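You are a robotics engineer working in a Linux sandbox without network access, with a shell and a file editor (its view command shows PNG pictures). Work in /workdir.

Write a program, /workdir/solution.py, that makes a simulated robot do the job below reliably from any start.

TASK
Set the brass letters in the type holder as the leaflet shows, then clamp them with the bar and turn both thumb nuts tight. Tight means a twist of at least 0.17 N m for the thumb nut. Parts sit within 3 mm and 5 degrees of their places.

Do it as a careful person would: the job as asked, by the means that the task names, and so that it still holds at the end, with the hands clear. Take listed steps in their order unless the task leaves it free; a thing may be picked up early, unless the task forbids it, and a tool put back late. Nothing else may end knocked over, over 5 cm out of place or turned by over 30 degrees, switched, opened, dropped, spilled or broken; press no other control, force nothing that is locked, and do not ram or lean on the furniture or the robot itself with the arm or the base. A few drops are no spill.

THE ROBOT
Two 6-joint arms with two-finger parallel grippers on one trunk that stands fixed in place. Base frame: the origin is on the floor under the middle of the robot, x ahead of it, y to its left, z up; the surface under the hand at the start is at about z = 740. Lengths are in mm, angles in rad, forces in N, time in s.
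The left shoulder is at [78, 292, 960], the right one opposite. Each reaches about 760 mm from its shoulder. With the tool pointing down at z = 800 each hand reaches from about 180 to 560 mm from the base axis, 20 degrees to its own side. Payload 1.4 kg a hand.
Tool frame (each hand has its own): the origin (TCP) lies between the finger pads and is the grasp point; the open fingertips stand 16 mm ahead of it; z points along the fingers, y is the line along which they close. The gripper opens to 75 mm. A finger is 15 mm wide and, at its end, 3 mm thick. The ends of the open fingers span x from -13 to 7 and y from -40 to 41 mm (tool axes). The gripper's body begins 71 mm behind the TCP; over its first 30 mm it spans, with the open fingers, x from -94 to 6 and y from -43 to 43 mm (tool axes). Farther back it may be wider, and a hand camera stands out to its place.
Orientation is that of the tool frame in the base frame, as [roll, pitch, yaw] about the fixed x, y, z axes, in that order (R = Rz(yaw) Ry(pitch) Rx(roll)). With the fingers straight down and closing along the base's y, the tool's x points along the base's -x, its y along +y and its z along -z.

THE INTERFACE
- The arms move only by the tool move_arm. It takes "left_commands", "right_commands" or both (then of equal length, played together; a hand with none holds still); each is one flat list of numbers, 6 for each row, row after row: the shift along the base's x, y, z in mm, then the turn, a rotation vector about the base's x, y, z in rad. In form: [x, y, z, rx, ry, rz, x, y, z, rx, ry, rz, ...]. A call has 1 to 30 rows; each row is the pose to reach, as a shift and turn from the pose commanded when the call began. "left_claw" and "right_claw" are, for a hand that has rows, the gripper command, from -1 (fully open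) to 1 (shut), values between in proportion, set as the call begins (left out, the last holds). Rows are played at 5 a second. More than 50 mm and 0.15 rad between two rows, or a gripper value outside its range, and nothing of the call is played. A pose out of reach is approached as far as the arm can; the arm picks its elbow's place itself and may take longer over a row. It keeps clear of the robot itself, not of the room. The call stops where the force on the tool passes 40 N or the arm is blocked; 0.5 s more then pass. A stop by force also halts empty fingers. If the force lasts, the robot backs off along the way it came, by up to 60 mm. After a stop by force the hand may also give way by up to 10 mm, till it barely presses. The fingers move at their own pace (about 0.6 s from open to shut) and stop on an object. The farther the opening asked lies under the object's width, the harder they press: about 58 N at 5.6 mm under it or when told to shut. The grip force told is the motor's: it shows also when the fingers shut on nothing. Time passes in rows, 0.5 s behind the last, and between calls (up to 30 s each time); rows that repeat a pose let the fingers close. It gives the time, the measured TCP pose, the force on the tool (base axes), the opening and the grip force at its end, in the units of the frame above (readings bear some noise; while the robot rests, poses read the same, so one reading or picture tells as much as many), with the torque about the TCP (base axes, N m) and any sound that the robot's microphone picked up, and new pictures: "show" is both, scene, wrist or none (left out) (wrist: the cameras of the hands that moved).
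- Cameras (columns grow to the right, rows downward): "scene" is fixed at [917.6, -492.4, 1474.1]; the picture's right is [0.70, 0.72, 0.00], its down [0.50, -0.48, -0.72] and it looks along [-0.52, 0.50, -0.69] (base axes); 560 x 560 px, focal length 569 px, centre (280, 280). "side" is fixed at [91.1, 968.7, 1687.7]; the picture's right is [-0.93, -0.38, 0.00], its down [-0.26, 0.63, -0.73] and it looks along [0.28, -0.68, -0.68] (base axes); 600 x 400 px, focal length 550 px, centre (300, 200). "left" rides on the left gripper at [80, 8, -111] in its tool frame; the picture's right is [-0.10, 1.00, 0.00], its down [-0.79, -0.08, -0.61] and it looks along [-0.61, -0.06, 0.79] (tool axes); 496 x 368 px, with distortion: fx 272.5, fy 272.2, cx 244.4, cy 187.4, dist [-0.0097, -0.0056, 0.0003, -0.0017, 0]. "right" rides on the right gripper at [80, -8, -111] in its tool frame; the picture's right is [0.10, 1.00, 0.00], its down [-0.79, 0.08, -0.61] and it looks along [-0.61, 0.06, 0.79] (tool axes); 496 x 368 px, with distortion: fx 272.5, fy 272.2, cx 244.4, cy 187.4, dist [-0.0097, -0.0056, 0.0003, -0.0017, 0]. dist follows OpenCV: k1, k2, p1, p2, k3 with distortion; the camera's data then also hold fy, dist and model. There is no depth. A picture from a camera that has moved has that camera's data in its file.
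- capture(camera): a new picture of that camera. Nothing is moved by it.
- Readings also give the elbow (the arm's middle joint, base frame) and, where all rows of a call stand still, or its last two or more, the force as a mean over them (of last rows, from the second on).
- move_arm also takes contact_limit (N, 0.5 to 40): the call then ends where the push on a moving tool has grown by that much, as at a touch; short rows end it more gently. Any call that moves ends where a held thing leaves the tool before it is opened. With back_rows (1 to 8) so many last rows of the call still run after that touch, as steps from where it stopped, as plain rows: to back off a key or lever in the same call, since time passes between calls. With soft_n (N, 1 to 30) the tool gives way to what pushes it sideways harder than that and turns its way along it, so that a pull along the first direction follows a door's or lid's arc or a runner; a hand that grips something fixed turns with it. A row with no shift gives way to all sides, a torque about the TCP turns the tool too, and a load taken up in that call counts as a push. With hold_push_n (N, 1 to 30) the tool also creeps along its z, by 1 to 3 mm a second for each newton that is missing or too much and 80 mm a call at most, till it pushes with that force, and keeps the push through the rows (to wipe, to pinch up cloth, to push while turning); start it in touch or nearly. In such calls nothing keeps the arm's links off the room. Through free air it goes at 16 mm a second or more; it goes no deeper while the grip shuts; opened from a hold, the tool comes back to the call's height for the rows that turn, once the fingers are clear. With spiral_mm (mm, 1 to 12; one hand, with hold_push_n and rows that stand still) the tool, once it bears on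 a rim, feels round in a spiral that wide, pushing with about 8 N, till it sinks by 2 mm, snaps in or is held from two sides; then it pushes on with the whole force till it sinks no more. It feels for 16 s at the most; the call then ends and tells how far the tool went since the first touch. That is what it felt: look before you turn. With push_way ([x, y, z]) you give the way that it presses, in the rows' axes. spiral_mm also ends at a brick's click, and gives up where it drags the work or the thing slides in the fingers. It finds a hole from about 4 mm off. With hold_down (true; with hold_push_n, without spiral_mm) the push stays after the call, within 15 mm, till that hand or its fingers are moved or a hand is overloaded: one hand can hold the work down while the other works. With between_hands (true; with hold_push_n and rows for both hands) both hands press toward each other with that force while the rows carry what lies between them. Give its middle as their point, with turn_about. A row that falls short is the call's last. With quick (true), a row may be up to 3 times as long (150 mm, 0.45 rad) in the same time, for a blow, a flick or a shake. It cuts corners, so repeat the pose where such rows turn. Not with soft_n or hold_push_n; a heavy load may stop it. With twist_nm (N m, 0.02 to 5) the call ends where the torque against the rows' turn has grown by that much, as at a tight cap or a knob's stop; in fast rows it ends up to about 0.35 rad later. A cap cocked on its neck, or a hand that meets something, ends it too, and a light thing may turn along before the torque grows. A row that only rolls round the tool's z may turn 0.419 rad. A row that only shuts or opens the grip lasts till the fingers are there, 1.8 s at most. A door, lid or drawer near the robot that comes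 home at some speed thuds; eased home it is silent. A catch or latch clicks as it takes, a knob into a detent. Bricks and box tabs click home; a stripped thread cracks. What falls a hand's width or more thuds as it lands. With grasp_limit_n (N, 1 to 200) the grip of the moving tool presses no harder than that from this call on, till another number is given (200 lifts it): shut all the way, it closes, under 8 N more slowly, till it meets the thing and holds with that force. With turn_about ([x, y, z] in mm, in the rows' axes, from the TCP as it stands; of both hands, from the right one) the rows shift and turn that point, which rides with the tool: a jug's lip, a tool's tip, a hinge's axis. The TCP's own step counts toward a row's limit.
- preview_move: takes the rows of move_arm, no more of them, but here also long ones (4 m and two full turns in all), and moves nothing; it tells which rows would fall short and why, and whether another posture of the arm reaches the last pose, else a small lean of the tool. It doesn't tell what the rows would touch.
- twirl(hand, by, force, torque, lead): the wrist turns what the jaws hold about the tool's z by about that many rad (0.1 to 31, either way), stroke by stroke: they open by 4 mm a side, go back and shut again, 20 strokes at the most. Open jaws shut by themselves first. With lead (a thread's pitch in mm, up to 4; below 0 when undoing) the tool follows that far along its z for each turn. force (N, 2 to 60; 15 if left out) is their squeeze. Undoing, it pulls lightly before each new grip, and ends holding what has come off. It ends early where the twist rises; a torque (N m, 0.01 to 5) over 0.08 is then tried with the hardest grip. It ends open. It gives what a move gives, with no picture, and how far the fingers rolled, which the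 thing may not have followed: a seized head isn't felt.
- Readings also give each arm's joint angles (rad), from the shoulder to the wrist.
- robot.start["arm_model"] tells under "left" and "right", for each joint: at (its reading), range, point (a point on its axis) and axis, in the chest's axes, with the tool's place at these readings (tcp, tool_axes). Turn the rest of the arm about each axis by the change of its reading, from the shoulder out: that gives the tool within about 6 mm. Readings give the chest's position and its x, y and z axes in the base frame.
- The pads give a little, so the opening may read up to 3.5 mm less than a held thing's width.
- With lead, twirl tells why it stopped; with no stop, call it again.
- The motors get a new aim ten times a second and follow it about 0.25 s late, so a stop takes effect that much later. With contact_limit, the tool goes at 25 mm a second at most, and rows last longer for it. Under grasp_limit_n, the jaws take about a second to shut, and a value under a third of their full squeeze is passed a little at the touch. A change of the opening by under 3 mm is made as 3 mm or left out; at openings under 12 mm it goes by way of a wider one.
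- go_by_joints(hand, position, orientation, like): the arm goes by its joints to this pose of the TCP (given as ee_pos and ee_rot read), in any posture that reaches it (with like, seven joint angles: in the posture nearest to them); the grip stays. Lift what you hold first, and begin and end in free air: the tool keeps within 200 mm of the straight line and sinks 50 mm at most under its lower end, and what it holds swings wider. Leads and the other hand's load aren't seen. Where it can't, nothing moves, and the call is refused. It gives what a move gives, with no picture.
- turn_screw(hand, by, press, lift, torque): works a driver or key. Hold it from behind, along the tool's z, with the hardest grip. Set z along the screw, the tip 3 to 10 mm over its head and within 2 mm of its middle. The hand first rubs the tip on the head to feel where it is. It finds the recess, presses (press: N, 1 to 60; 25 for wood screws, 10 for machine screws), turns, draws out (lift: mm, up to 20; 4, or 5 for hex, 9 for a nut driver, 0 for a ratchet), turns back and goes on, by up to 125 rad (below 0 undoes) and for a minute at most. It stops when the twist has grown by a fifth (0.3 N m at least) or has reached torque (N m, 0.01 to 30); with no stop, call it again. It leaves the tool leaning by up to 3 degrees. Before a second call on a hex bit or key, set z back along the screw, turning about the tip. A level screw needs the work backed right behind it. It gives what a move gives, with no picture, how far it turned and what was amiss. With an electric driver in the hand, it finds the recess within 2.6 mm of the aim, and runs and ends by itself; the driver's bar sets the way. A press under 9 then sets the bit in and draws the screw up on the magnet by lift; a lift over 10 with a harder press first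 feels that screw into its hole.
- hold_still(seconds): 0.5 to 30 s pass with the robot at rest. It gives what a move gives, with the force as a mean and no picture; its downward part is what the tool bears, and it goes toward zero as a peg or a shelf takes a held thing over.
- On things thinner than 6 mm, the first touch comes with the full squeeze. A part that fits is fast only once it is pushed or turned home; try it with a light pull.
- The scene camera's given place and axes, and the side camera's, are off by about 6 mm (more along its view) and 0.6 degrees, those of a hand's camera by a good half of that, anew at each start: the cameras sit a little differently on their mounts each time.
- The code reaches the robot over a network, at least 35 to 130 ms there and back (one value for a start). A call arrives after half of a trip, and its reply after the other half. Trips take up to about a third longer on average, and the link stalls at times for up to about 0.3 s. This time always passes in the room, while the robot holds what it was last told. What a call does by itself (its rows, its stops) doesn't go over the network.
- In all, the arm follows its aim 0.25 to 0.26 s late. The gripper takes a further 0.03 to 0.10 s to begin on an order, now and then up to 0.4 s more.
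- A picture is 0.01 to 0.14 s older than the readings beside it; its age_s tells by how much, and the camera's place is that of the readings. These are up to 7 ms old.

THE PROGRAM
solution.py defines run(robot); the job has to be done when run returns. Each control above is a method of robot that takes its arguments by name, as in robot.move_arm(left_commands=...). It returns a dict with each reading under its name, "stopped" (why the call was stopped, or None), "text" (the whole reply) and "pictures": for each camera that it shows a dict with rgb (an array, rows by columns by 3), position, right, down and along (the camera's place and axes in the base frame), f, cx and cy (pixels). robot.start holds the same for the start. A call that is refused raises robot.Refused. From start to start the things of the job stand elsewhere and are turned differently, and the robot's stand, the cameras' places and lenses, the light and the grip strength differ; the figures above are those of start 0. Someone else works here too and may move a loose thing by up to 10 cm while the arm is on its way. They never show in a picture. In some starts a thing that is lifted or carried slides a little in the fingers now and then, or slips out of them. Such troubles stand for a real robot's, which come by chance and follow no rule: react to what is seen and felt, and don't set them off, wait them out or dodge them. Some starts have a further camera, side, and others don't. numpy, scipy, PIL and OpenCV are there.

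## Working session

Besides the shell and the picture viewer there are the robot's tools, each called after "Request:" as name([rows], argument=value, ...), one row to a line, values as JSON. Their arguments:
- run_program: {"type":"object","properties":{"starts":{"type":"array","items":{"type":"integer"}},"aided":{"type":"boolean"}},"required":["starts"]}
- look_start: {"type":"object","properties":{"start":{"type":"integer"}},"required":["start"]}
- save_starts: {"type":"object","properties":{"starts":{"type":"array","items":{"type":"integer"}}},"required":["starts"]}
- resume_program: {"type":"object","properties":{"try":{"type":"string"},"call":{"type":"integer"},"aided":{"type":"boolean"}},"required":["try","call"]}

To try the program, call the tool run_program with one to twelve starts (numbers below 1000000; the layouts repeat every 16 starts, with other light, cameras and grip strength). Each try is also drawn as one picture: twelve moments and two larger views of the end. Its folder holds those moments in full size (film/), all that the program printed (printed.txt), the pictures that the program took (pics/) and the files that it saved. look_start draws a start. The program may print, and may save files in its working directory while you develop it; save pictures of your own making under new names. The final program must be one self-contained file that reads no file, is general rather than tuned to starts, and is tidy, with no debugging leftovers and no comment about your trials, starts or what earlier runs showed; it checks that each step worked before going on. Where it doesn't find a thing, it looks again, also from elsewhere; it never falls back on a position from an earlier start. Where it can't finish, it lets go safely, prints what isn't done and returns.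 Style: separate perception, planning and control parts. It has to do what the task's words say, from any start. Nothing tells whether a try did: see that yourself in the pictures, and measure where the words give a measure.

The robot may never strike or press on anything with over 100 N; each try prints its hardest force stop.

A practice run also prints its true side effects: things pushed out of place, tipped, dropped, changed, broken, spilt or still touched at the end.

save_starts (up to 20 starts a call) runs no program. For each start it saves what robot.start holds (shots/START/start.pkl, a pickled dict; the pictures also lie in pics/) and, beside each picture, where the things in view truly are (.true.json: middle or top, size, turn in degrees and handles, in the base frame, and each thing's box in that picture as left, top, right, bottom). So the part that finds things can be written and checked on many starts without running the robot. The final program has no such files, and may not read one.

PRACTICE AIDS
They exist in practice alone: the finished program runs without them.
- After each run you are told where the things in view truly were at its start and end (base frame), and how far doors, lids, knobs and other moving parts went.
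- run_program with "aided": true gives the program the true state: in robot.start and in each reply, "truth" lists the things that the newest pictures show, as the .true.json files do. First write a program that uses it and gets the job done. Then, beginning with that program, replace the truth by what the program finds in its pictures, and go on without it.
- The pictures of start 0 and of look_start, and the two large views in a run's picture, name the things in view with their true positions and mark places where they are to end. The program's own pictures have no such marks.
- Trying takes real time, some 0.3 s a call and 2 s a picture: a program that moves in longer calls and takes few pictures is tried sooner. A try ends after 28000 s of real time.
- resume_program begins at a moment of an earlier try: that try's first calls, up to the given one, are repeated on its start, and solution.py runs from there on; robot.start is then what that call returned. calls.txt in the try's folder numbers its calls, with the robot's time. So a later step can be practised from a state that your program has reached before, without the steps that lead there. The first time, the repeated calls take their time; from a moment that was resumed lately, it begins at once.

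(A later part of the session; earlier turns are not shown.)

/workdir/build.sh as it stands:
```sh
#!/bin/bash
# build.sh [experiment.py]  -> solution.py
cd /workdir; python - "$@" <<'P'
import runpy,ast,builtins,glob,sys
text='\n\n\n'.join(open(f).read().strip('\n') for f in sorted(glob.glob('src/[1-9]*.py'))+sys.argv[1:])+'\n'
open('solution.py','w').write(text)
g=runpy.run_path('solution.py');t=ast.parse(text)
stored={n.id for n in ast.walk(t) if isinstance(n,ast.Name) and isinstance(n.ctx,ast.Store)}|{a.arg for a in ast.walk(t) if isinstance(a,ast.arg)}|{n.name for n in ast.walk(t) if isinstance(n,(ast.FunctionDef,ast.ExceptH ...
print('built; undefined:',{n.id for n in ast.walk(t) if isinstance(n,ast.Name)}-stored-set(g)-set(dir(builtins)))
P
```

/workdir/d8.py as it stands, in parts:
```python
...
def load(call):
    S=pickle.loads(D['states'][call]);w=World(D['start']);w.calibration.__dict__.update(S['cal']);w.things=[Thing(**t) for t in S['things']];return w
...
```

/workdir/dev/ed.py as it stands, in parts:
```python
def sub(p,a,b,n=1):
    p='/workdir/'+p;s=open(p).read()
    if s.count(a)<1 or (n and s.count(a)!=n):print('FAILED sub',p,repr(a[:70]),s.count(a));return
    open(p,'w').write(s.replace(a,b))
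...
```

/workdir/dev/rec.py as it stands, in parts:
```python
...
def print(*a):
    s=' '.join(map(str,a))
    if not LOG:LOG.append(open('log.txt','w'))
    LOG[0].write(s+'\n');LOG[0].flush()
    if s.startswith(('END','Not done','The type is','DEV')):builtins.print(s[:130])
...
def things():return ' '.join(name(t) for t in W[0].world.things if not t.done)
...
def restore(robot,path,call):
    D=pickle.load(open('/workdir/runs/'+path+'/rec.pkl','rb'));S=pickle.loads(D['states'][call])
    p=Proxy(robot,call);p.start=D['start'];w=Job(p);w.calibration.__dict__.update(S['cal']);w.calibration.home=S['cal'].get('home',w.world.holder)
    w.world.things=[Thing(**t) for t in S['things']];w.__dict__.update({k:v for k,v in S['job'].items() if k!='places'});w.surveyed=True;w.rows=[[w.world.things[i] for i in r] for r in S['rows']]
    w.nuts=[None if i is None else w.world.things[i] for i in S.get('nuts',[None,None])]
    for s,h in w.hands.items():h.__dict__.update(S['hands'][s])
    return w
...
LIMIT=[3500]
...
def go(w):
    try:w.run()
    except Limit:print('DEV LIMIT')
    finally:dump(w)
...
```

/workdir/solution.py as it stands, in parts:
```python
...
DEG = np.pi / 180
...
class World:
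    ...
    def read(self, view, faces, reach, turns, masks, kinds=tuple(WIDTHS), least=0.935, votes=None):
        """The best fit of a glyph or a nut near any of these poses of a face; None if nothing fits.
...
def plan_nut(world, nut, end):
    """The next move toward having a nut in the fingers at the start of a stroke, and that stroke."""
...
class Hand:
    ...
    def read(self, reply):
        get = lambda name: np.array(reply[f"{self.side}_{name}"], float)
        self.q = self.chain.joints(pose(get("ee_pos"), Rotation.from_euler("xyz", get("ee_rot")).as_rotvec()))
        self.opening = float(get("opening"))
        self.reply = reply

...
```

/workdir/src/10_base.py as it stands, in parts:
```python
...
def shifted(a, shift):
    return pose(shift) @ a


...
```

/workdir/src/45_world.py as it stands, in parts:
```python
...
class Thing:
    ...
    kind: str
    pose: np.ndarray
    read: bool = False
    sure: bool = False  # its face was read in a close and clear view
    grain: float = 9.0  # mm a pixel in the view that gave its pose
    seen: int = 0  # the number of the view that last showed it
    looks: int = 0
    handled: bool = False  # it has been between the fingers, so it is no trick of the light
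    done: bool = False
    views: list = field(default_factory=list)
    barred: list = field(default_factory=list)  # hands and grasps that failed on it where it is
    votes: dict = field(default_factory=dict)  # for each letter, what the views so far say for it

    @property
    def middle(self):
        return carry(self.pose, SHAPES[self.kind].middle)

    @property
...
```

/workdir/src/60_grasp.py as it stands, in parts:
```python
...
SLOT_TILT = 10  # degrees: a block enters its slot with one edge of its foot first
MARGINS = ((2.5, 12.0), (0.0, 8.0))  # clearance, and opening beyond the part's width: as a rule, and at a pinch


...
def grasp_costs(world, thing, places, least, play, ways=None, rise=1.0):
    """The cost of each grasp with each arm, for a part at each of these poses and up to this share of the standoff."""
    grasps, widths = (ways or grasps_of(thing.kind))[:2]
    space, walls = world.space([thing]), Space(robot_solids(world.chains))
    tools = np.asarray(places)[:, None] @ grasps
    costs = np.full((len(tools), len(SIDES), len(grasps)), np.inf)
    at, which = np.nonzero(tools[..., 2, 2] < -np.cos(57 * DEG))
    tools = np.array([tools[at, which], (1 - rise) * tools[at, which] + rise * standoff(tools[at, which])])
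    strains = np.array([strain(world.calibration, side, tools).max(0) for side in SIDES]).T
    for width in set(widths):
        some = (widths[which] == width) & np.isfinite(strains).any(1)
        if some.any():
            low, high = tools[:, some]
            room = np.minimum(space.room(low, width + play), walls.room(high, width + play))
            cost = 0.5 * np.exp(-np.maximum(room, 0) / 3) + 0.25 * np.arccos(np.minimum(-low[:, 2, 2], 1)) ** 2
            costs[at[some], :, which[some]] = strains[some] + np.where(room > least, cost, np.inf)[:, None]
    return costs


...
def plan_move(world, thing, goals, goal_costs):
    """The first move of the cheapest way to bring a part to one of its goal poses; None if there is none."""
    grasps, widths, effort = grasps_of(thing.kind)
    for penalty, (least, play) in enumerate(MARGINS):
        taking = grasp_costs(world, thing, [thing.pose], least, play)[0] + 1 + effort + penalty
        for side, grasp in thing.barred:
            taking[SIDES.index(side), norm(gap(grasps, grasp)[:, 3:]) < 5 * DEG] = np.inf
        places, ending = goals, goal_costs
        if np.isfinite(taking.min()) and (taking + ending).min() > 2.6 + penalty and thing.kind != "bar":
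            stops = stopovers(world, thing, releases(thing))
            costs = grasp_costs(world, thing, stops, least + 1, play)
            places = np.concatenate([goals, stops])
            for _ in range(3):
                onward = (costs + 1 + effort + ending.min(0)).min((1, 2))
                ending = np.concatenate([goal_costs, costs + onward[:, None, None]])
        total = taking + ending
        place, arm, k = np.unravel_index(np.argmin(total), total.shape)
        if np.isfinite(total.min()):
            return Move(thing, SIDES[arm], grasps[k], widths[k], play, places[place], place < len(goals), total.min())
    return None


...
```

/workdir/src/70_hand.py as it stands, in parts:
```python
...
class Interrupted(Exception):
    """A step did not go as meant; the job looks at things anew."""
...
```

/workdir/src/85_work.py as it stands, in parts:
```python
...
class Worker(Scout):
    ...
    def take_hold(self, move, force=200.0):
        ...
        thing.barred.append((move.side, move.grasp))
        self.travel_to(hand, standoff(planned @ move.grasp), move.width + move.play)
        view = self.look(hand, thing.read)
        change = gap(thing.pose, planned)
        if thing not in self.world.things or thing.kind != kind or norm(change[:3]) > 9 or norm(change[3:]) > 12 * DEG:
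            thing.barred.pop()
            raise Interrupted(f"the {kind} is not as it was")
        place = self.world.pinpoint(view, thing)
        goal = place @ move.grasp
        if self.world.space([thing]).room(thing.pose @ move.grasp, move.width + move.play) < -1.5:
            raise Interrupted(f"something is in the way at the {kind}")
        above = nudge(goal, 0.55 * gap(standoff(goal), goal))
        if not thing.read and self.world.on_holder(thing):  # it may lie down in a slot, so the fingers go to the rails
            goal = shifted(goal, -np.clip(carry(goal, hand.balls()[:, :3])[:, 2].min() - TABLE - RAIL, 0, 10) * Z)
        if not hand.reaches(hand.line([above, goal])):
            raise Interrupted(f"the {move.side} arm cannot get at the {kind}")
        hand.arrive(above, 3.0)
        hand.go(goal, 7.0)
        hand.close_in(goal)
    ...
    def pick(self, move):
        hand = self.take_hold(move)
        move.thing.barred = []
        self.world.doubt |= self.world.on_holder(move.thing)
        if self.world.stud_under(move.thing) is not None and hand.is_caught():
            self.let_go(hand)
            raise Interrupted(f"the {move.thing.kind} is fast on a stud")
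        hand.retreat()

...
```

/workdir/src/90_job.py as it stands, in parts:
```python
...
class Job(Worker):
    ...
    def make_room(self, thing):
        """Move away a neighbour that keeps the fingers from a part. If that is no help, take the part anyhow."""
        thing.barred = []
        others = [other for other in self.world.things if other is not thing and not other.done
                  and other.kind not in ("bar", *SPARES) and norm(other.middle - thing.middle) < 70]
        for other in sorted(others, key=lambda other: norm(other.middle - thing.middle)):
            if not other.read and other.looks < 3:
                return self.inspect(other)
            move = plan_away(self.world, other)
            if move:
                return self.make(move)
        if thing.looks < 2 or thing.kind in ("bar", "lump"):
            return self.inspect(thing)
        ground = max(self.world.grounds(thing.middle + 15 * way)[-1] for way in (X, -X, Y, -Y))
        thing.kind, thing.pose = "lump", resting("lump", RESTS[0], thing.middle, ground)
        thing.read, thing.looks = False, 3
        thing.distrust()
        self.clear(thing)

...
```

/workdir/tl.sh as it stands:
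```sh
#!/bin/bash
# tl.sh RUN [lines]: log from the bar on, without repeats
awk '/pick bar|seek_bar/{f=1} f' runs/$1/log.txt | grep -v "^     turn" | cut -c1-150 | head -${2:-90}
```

```bash
cd /workdir && sed -n 148,162p dev/rec.py; cat src/20_kit.py | sed -n 1,60p; for f in runs/04[679]*/log.txt runs/050*/log.txt; do grep -A3 "pick nut" $f | grep -E "close_in" ; done | sed 's/.*x[0-9] \[//; s/\]//' | awk '{print $3}' | sort -n | awk '{a[NR]=$1} END{print NR,a[1],a[int(NR*.1)],a[int(NR*.5)],a[int(NR*.9)],a[NR]}'; grep -B8 -A12 "hold of the nut" runs/047_start69/log.txt | cut -c1-150 | grep -v " go  \| press \| arrive"
```

```text
    finally:dump(w)
_ci=Hand.close_in
def _close_in(s,goal):
    a=gap(s.tool,goal)[:3];n=s.robot.n;_ci(s,goal)
    if s.robot.n>n:print('     close_in',a,'x%d'%(s.robot.n-n),gap(s.tool,goal)[:3])
Hand.close_in=_close_in
_gr=Hand.grip
def _grip(s,opening,*a,**k):
    _gr(s,opening,*a,**k)
    if opening==0 and not 16<s.opening<25:print('     shut to %.1f'%s.opening)
Hand.grip=_grip
# ======================================================================================
# What is known of the hand, the kit and the leaflet
# ======================================================================================

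SIDES = ("left", "right")
OPEN = 75.0
TIP = 16.0  # the fingertips stand this far ahead of the TCP
FLARE = ((-62, -50, -36, -22, -10, 0, 8, 16), (-92, -68, -50, -36, -25, -16, -10, -6.5))  # far edge: z, x
TABLE, FELT = 740.0, 748.0

# The holder's frame lies under its middle; x points from the red stripe to the far slot.
HOLDER_HALF = (43.0, 135.0)
FLOOR, RAIL, SPINE, BAR_SEAT, STUD_TOP = 8.0, 16.0, 17.0, 19.0, 37.0
SLOT_INNER, SLOT_OUTER = 8.5, 32.3
STRIPE = (-40.7, -34.5, 125.5)
STUD_Y = 112.5
STUDS = np.array([[0, -STUD_Y, 0], [0, STUD_Y, 0]])
PITCH, THREAD_TOP = 1.0, 33.0  # a nut slips on a stud till its underside is at THREAD_TOP
FELT_HALF, TRAY_HALF = (139.0, 104.0), (145.0, 110.0)

# The leaflet: each word runs from -y to +y in its slot, glyph tops toward +x.
ROWS = (("ORRAVEL", 1, 70.2), ("ATELIER", -1, 63.8))  # word, side of the spine, half length
SPARES = "FP"
KIT = (*ROWS[0][0], *ROWS[1][0], *SPARES, "bar", "nut", "nut")
REVERSIBLE = ("O", "I")  # these look the same when turned by half a circle

# Kinds of edges: the change of colour on going outward across them.
DARK, LIGHT, BLUE, RED, BRASS, STEEL, STEEL_FOOT = range(7)
EDGE_COLOURS = np.array([[1 / 3, 1 / 3, 1 / 3], [-1 / 3, -1 / 3, -1 / 3], [0.5, 0, -0.5], [-0.5, 0.5, 0]], np.float32)


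@dataclass
class Outline:
    """Points on the edges of a body, each with the edge's direction, outward side and kind."""

    points: np.ndarray
    along: np.ndarray
    outward: np.ndarray
    kind: np.ndarray

    @staticmethod
    def of(edges, spacing):
        rows = []
        for a, b, outward, kind in edges:
            a, b = np.array(a, float), np.array(b, float)
            count = max(1, int(norm(b - a) / spacing))
            for t in (np.arange(count) + 0.75) / (count + 0.5):
                rows.append([*(a + t * (b - a)), *unit(b - a), *outward, kind])
        rows = np.array(rows).reshape(-1, 10)
        return Outline(rows[:, :3], rows[:, 3:6], rows[:, 6:9], rows[:, 9].astype(int))

    def at(self, place):
        turn = place[:3, :3].T
        return Outline(carry(place, self.points), self.along @ turn, self.outward @ turn, self.kind)

    def seen_from(self, eye):
        """Without the lower edges of sides that are turned away from a camera, or nearly so."""
        return self[(self.kind != STEEL_FOOT) | ((unit(eye - self.points) * self.outward).sum(1) > 0.2)]

    def __add__(self, other):
17 -1.7 -1.7 -0.8 1.5 2.1
     look #168 r t1434 n128 jump [ 0.5 -0.9  1.2]
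     bar end #168 [479.5   3.  757.9]
     locate_bar True [-0.5  0.1 19.  -0.1  0.1 19. ] [ 478.9 -108.6  763. ]
     look #169 r t1438 n82 jump [ 0.2 -0.7  0.1]
     nut_height None
  pick nut(328,-416,753) right w24 cost 1.3 last  [t1438 c869]
     look #170 r t1444 n105 jump [0.1 0.2 0.2]
     shut to 0.0
Trying again: the right hand did not get hold of the nut.
  recover   [t1449 c876]
     look #171 r t1457 n103 jump [-0.3 -0.6  0.2]
     look #172 r t1462 n149 jump [-0.   0.4  0.9]
     nut_height None
  pick nut!(399,-331,753) right w24 cost 1.3 last  [t1462 c884]
     look #173 r t1466 n83 jump [-0.4  1.   0.3]
  start_nut right 180  [t1475 c894]
     look #174 r t1479 n96 jump [-0.1  0.6  0. ] held [ 0.1  0.  -0.1 -0.  -0.  -0. ] fnan o0.53
     look #175 r t1481 n73 jump [0.1 0.2 0.2] held [-0.1 -0.  -0.2 -0.  -0.1  0. ] fnan o0.75
     sank False [ 2.6  1.2 -0.7]
     sank True [-0.9  0.7 -3.8]
     turn   h33.0 M0.06 lag -0.7 F[-0.9  0.6  0. ] g23  t1500
```

```bash
cd /workdir && cat dev/ed.py && cat > /tmp/p.py <<'E'
from dev.ed import *
sub('src/60_grasp.py','''MARGINS = ((2.5, 12.0), (0.0, 8.0))  # clearance, and opening beyond the part's width: as a rule, and at a pinch
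''','''# Clearance, and opening beyond the part's width: as a rule, at a pinch, and for a part that is cramped.
MARGINS = ((2.5, 12.0), (0.0, 8.0), (-4.0, 7.0))
''')
sub('src/60_grasp.py','0.5 * np.exp(-np.maximum(room, 0) / 3)','0.5 * np.exp(-np.maximum(room, -5) / 3)')
sub('src/60_grasp.py','in enumerate(MARGINS):','in enumerate(MARGINS[:2 + thing.cramped]):')
sub('src/60_grasp.py','stops, least + 1, play)','stops, max(least, 0) + 1, play)')
sub('src/45_world.py','''    done: bool = False
''','''    cramped: bool = False  # no room can be made round it, so the fingers may brush what is beside it
    done: bool = False
''')
sub('src/85_work.py','''move.width + move.play) < -1.5:
            raise Interrupted(f"something''','''move.width + move.play) < (-5.5 if thing.cramped else -1.5):
            raise Interrupted(f"something''')
sub('src/85_work.py','''        goal = place @ move.grasp
''','''        goal = shifted(place @ move.grasp, -2.0 * (kind == "nut") * Z)  # a nut pinched too high squeezes out
''')
sub('src/85_work.py','''        move.thing.barred = []
''','''        move.thing.barred, move.thing.cramped = [], False
''')
sub('src/90_job.py','''        if thing.looks < 2 or thing.kind in ("bar", "lump"):
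''','''        thing.cramped = thing.looks >= 2
        if not thing.cramped or thing.kind in ("bar", "lump"):
''')
E
PYTHONPATH=. python /tmp/p.py && grep -n "Thing(" src/*.py | cut -c1-200; grep -n "def inspect" -A22 src/80_skills.py; grep -n "lump" src/25_shape.py
```

```text
def sub(p,a,b,n=1):
    p='/workdir/'+p;s=open(p).read()
    if s.count(a)<1 or (n and s.count(a)!=n):print('FAILED sub',p,repr(a[:70]),s.count(a));return
    open(p,'w').write(s.replace(a,b))
def between(p,a,b,new):
    p='/workdir/'+p;s=open(p).read()
    try:i=s.index(a);j=s.index(b,i+1) if b else len(s)
    except ValueError:print('FAILED between',p,a,b);return
    open(p,'w').write(s[:i]+new+s[j:])
src/45_world.py:322:            thing = Thing("lump", resting("lump", RESTS[0], point, self.grounds(point)[-1]), seen=self.views)
src/45_world.py:341:                    return Thing("bar", fit.pose, True)
src/90_job.py:146:        if any(self.view_bar(Thing("bar", world.holder @ pose((x, 0, STUD_TOP)), True)) for x in (0, 25, -25)):
src/90_job.py:204:        self.nuts[end] = height and Thing("nut", world.holder @ pose(STUDS[end] + height * Z), True, done=True)
105:    def inspect(self, thing):
106-        """Have one more close look at a thing: from above, at its face, or else at its other end."""
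107-        thing.looks += 1
108-        normal = thing.pose[:3, 2] * (1, 1, 0)
109-        if norm(normal) < 0.5:
110-            normal = carry(spin(Z, 2.1 * thing.looks), -X) * (thing.looks > 1)
111-        elif thing.read:
112-            normal = 1.5 * carry(spin(Z, 0.4 * (-1) ** thing.looks), normal)
113-        elif thing.looks % 2 == 0:
114-            normal = -normal
115-        self.peek(thing.middle, 170, -normal - 0.9 * Z)
116-
117-    def survey(self):
118-        """Calibrate both hands, find the fixtures and go over the trays."""
119-        self.calibration.forget()
120-        self.world.things = []
121-        for side in SIDES[::-1]:
122-            self.calibrate(self.hands[side])
123-        self.calibration.anchor()
124-        self.take_stock()
125-        self.surveyed = True
126-
127-    def take_stock(self):
88:SHAPES["lump"] = round_shape(19.0, 26.0)  # brass that is not yet known for what it is
```

```bash
cd /workdir && cat > e5.py <<'E'
def run(robot):
    call=1269 if robot.start['clock']>2300 else 1179
    LIMIT[0]=robot.start['clock']+(420 if call==1269 else 150);w=restore(robot,'050_start86',call);VERBOSE[0]=True
    print(things());go(w)
E
./build.sh dev/rec.py e5.py && python -c "import ast;ast.parse(open('solution.py').read())" && python - <<'E'
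exec(open('/workdir/d8.py').read().split("if __name__")[0])
w=load(1269);nut=[t for t in w.things if t.kind=='nut' and not t.done][0]
print(plan_nut(w,nut,1)[0]);nut.cramped=True
m=plan_nut(w,nut,1)[0];print(m.side,m.last,m.cost,m.play,np.arccos(-m.grasp[2,2])/DEG,m.target[:3,3])
E
```

```text
built; undefined: set()
None
right True 5.493649748518956 7.0 40.00000000000001 [532.99 104.61 740.  ]
```

Request:
resume_program(try="050_start86", call=1269)

```text
start 86: the program ran to its end; ended at 2791 s after 192 calls; force stops 0; side effects: none; picture: runs/051_start86/film.png
truly, at the start (base frame, mm): type holder middle [530.0, -5.0, 758.0], turned -90.0 degrees; letter o block middle [485.0, 331.0, 763.0], turned -26.0 degrees; letter r block middle [355.0, 285.0, 763.0], turned -117.0 degrees; letter r block middle [598.0, -220.0, 763.0], turned -90.0 degrees; letter a block middle [431.0, 427.0, 750.0], turned 19.0 degrees; letter v block middle [330.0, -303.0, 755.0], turned -62.0 degrees; letter e block middle [511.0, 271.0, 763.0], turned 90.0 degrees; letter l block middle [464.0, 260.0, 763.0], turned 73.0 degrees; letter a block middle [403.0, 231.0, 763.0], turned 20.0 degrees; letter t block middle [617.0, -445.0, 755.0], turned 61.0 degrees; letter e block middle [616.0, 329.0, 763.0], turned 106.0 degrees; letter l block middle [354.0, 240.0, 763.0], turned 134.0 degrees; letter i block middle [411.0, 169.0, 763.0], turned 68.0 degrees; letter e block middle [593.0, 247.0, 763.0], turned 99.0 degrees; letter r block middle [417.0, -443.0, 755.0], turned -172.0 degrees; clamp bar middle [500.0, -370.0, 760.0], turned 0.0 degrees
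truly, at the end (base frame, mm): type holder middle [530.0, -5.0, 758.0], turned -90.0 degrees; letter o block middle [551.0, -65.0, 763.0], turned 90.0 degrees; letter r block middle [551.0, -24.0, 763.0], turned -90.0 degrees; letter r block middle [509.0, 47.0, 763.0], turned -90.0 degrees; letter a block middle [509.0, -59.0, 763.0], turned -90.0 degrees; letter v block middle [551.0, 17.0, 763.0], turned -90.0 degrees; letter e block middle [551.0, 37.0, 763.0], turned -90.0 degrees; letter l block middle [551.0, 55.0, 763.0], turned -90.0 degrees; letter a block middle [551.0, -4.0, 763.0], turned -90.0 degrees; letter t block middle [509.0, -39.0, 763.0], turned -90.0 degrees; letter e block middle [509.0, 28.0, 763.0], turned -90.0 degrees; letter l block middle [509.0, -3.0, 763.0], turned -90.0 degrees; letter i block middle [509.0, 12.0, 763.0], turned -90.0 degrees; letter e block middle [509.0, -20.0, 763.0], turned -90.0 degrees; letter r block middle [551.0, -44.0, 763.0], turned -90.0 degrees; clamp bar middle [530.0, -6.0, 763.0], turned 90.0 degrees
DEV LIMIT
END t2791 call 1461 mishaps 6 rows ['ORRAVEL', 'ATELIER'] F!(531,211,763) P!(400,276,763)
```

```bash
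cd /workdir && ./tl.sh 051_start86 60 | cut -c1-160
```

```text
(no output)
```

Request:
resume_program(try="050_start86", call=1179)

```text
start 86: the program ran to its end; ended at 2438 s after 114 calls; force stops 0; side effects: none; picture: runs/052_start86/film.png
truly, at the start (base frame, mm): type holder middle [530.0, -5.0, 758.0], turned -90.0 degrees; letter o block middle [485.0, 331.0, 763.0], turned -26.0 degrees; letter r block middle [355.0, 285.0, 763.0], turned -117.0 degrees; letter r block middle [598.0, -220.0, 763.0], turned -90.0 degrees; letter a block middle [431.0, 427.0, 750.0], turned 19.0 degrees; letter v block middle [330.0, -303.0, 755.0], turned -62.0 degrees; letter e block middle [511.0, 271.0, 763.0], turned 90.0 degrees; letter l block middle [464.0, 260.0, 763.0], turned 73.0 degrees; letter a block middle [403.0, 231.0, 763.0], turned 20.0 degrees; letter t block middle [617.0, -445.0, 755.0], turned 61.0 degrees; letter e block middle [616.0, 329.0, 763.0], turned 106.0 degrees; letter l block middle [354.0, 240.0, 763.0], turned 134.0 degrees; letter i block middle [411.0, 169.0, 763.0], turned 68.0 degrees; letter e block middle [593.0, 247.0, 763.0], turned 99.0 degrees; letter r block middle [417.0, -443.0, 755.0], turned -172.0 degrees; clamp bar middle [500.0, -370.0, 760.0], turned 0.0 degrees
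truly, at the end (base frame, mm): type holder middle [530.0, -5.0, 758.0], turned -90.0 degrees; letter o block middle [551.0, -65.0, 763.0], turned 90.0 degrees; letter r block middle [551.0, -24.0, 763.0], turned -90.0 degrees; letter r block middle [509.0, 47.0, 763.0], turned -90.0 degrees; letter a block middle [509.0, -59.0, 763.0], turned -90.0 degrees; letter v block middle [551.0, 17.0, 763.0], turned -90.0 degrees; letter e block middle [551.0, 37.0, 763.0], turned -90.0 degrees; letter l block middle [551.0, 55.0, 763.0], turned -90.0 degrees; letter a block middle [551.0, -4.0, 763.0], turned -90.0 degrees; letter t block middle [509.0, -39.0, 763.0], turned -90.0 degrees; letter e block middle [509.0, 28.0, 763.0], turned -90.0 degrees; letter l block middle [509.0, -3.0, 763.0], turned -90.0 degrees; letter i block middle [509.0, 12.0, 763.0], turned -90.0 degrees; letter e block middle [509.0, -20.0, 763.0], turned -90.0 degrees; letter r block middle [551.0, -44.0, 763.0], turned -90.0 degrees; clamp bar middle [530.0, -6.0, 763.0], turned 90.0 degrees
DEV LIMIT
END t2438 call 1293 mishaps 4 rows ['ORRAVEL', 'ATELIER'] F!(530,211,763) P!(400,276,763)
```

```bash
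cd /workdir; ls runs | tail -4; for r in 051 052; do echo == $r; grep -v " go  \| press \| arrive\|close_in" runs/${r}_start86/log.txt | cut -c1-140 | head -45; done
```

```text
050_start86
050_start87
051_start86
052_start86
== 051
F!(530,211,763) P!(400,276,763) nut!(673,-225,745)
     look #0 l t2375 n88 jump [-0.1 -1.2 -0.3]
     nut_height None
  make_room nut!(673,-225,745)  [t2375 c1274]
  inspect nut!(673,-225,745)  [t2375 c1274]
     look #1 r t2388 n72 jump [-0.1 -0.7  0.3]
survey done t2388 [ 532.    -7.9   -0.   497.4  276.1    0.   499.4 -297.2   -0. ]
F!(530,211,763) P!(400,276,763) nut!(673,-226,745)
     look #2 l t2399 n88 jump [-0.1 -0.9 -0.2]
     nut_height None
  make_room nut!(673,-226,745)  [t2399 c1284]
  pick lump?(673,-226,753) right w38 cost 4.5 last  [t2399 c1284]
     look #3 r t2412 n25 jump [0.4 0.9 0.9]
  put [355.   0. 740.] tilt 0  [t2427 c1298]
     look #4 r t2433 n21 jump [0.3 0.1 0.4] held UNSEEN
     look #5 r t2442 n18 jump [0.1 0.1 0.2]
     look #6 l t2454 n84 jump [-0.1 -0.9 -0.2]
     nut_height None
  pick nut!(360,2,745) left w24 cost 1.4 last  [t2454 c1314]
     look #7 l t2458 n0 jump [ 0. -0.  0.]
  start_nut left 180  [t2467 c1324]
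     look #8 l t2472 n119 jump [ 0.8  1.3 -0. ] held [ 0.3  0.   0.  -0.  -0.1  0. ] fnan o0.93
     look #9 l t2474 n103 jump [0.1 0.4 0.5] held [-0.  -0.  -0.1 -0.  -0.   0. ] fnan o0.61
     sank False [ 4.6 -0.7  0.4]
     sank False [ 0.1 -1.8  0.5]
     sank False [1.2 0.4 0.4]
     sank True [-1.4 -1.1 -2.8]
     turn   h33.0 M0.05 lag -0.4 F[-2.   1.3 -0.3] g20  t2499
     look #10 l t2513 n118 jump [0.5 0.6 0.1]
     nut_height 32.1
     turn   h32.1 M0.02 lag -0.4 F[ 0.6 -0.3  1.3] g17  t2525
     turn   h31.6 M0.07 lag -0.4 F[-3.   1.3  0.1] g17  t2554
     turn   h31.1 M0.02 lag -0.3 F[-2.2  1.5 -0.5] g17  t2577
     turn   h30.6 M0.01 lag -0.1 F[0.2 1.2 0. ] g17  t2602
     turn   h30.1 M0.00 lag -0.3 F[0.2 0.1 1.6] g16  t2624
     turn   h29.6 M0.05 lag -0.4 F[-2.1  0.9 -0.4] g17  t2646
     turn   h29.1 M0.04 lag -0.4 F[ 1.  -0.6  1.3] g16  t2669
     look #11 l t2674 n122 jump [ 0.8 -0.7  0.7]
     nut_height 29.3
     look #12 l t2683 n121 jump [-0.1 -0.4 -0.2]
     nut_height 28.5
     turn   h28.5 M0.01 lag -0.4 F[ 4.6 -2.1  3.8] g17  t2696
     turn   h28.0 M0.02 lag -0.3 F[-1.5  1.5  0.7] g16  t2719
     turn   h27.5 M0.03 lag -0.4 F[ 0.9 -0.4  1.1] g17  t2741
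     turn   h27.0 M0.09 lag -1.0 F[-1.6  0.   0.1] g17  t2763
== 052
F!(530,211,763) P!(400,276,763) nut!(641,-231,753)
     look #0 l t2183 n86 jump [ 0.  -1.2 -0.1]
     nut_height None
  pick nut!(641,-231,753) right w24 cost 3.1 last  [t2183 c1184]
     look #1 r t2194 n31 jump [0.5 0.9 1. ]
  start_nut right 70  [t2206 c1197]
     look #2 r t2210 n105 jump [-0.5  0.7  1.4] held [ 0.7 -0.   0.3 -0.  -0.4  0. ] fnan o0.83
     look #3 r t2219 n0 jump [ 0.3 -0.8 -1.4] held [ 0.1 -0.  -0.1 -0.  -0.3  0. ] fnan o0.86
     sank False [ 3.6  0.7 -1.6]
     sank False [-2.3 -0.3 -1.6]
     sank False [ 4.9 -0.2 -1.5]
     sank False [-6.   5.1 -1.9]
     is_caught False
     sank True [-2.4 -2.5 -4.8]
     turn   h33.0 M-0.01 lag -0.7 F[-0.4 -1.4 -0.8] g20  t2252
survey done t2256 [ 532.    -7.9   -0.   497.4  276.2    0.   499.3 -297.1   -0. ]
F!(530,211,763) P!(400,276,763)
     look #4 l t2270 n123 jump [-0.1 -0.3  0. ]
     nut_height 32.5
     turn   h32.5 M0.04 lag -0.5 F[-1.8  0.9  0.1] g17  t2285
     turn   h32.0 M0.02 lag -0.3 F[ 1.7 -0.8  1.2] g16  t2309
     turn   h31.5 M0.03 lag -0.4 F[ 0.7  0.3 -0.3] g16  t2331
     turn   h31.0 M0.02 lag -0.3 F[ 1.1 -0.5 -0.2] g17  t2358
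     turn   h30.5 M0.07 lag -0.4 F[ 1.1 -0.3  0.5] g16  t2390
     turn   h30.0 M0.03 lag -0.3 F[-1.4  0.2 -0.3] g16  t2412
     turn   h29.5 M0.05 lag -0.5 F[-4.9  1.6  0.1] g17  t2433
     look #5 l t2438 n130 jump [0.3 0.3 0.4]
     nut_height 28.6
DEV LIMIT
END t2438 call 1293 mishaps 4 rows ['ORRAVEL', 'ATELIER'] F!(530,211,763) P!(400,276,763)
```

```bash
cd /workdir && ./build.sh && cp solution.py final_d.txt && wc solution.py && python -m pyflakes solution.py 2>&1 | head; grep -n "open(\|pickle\|imwrite\|truth\|print(" solution.py; awk 'length>130' solution.py | wc -l; sed -n 1,40p solution.py; grep -n -i "#.*\(start [0-9]\|trial\|run [0-9]\|earlier\|debug\|tried\|todo\)" solution.py
```

```text
built; undefined: set()
  3039  19956 159389 solution.py
python3.13: No module named pyflakes
3017:            print(f"Trying again: {trouble}.")
3035:        print("Not done: " + "; ".join(self.undone()) + "." if self.undone() else "The type is set and clamped.")
1
"""Sets the brass letters in the type holder, lays the clamp bar and tightens both thumb nuts.

Parts: geometry and knowledge of the kit, perception, planning, control, and the job itself.
Lengths are in mm, angles in rad, forces in N. Poses are 4 x 4 matrices in the base frame.
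"""
from copy import copy
from dataclasses import astuple, dataclass, field, replace
from functools import lru_cache

import cv2
import numpy as np
from scipy.spatial.transform import Rotation

# ======================================================================================
# Geometry
# ======================================================================================

DEG = np.pi / 180
X, Y, Z = np.eye(3)


def pose(at=(0, 0, 0), turn=(0, 0, 0)):
    """Pose (or a stack of poses) from a position and a rotation vector."""
    at, turn = np.broadcast_arrays(np.asarray(at, float), np.asarray(turn, float))
    out = np.zeros(at.shape[:-1] + (4, 4))
    out[..., :3, :3] = Rotation.from_rotvec(turn.reshape(-1, 3).copy()).as_matrix().reshape(at.shape + (3,))
    out[..., :3, 3] = at
    out[..., 3, 3] = 1
    return out


def spin(axis, angle):
    return pose(turn=np.multiply.outer(angle, axis))


def inv(a):
    return np.linalg.inv(a)


def carry(a, points):
2762:        self.untightened = [0, 1, 0]  # the first nut is tried again once the second has drawn the bar down
```

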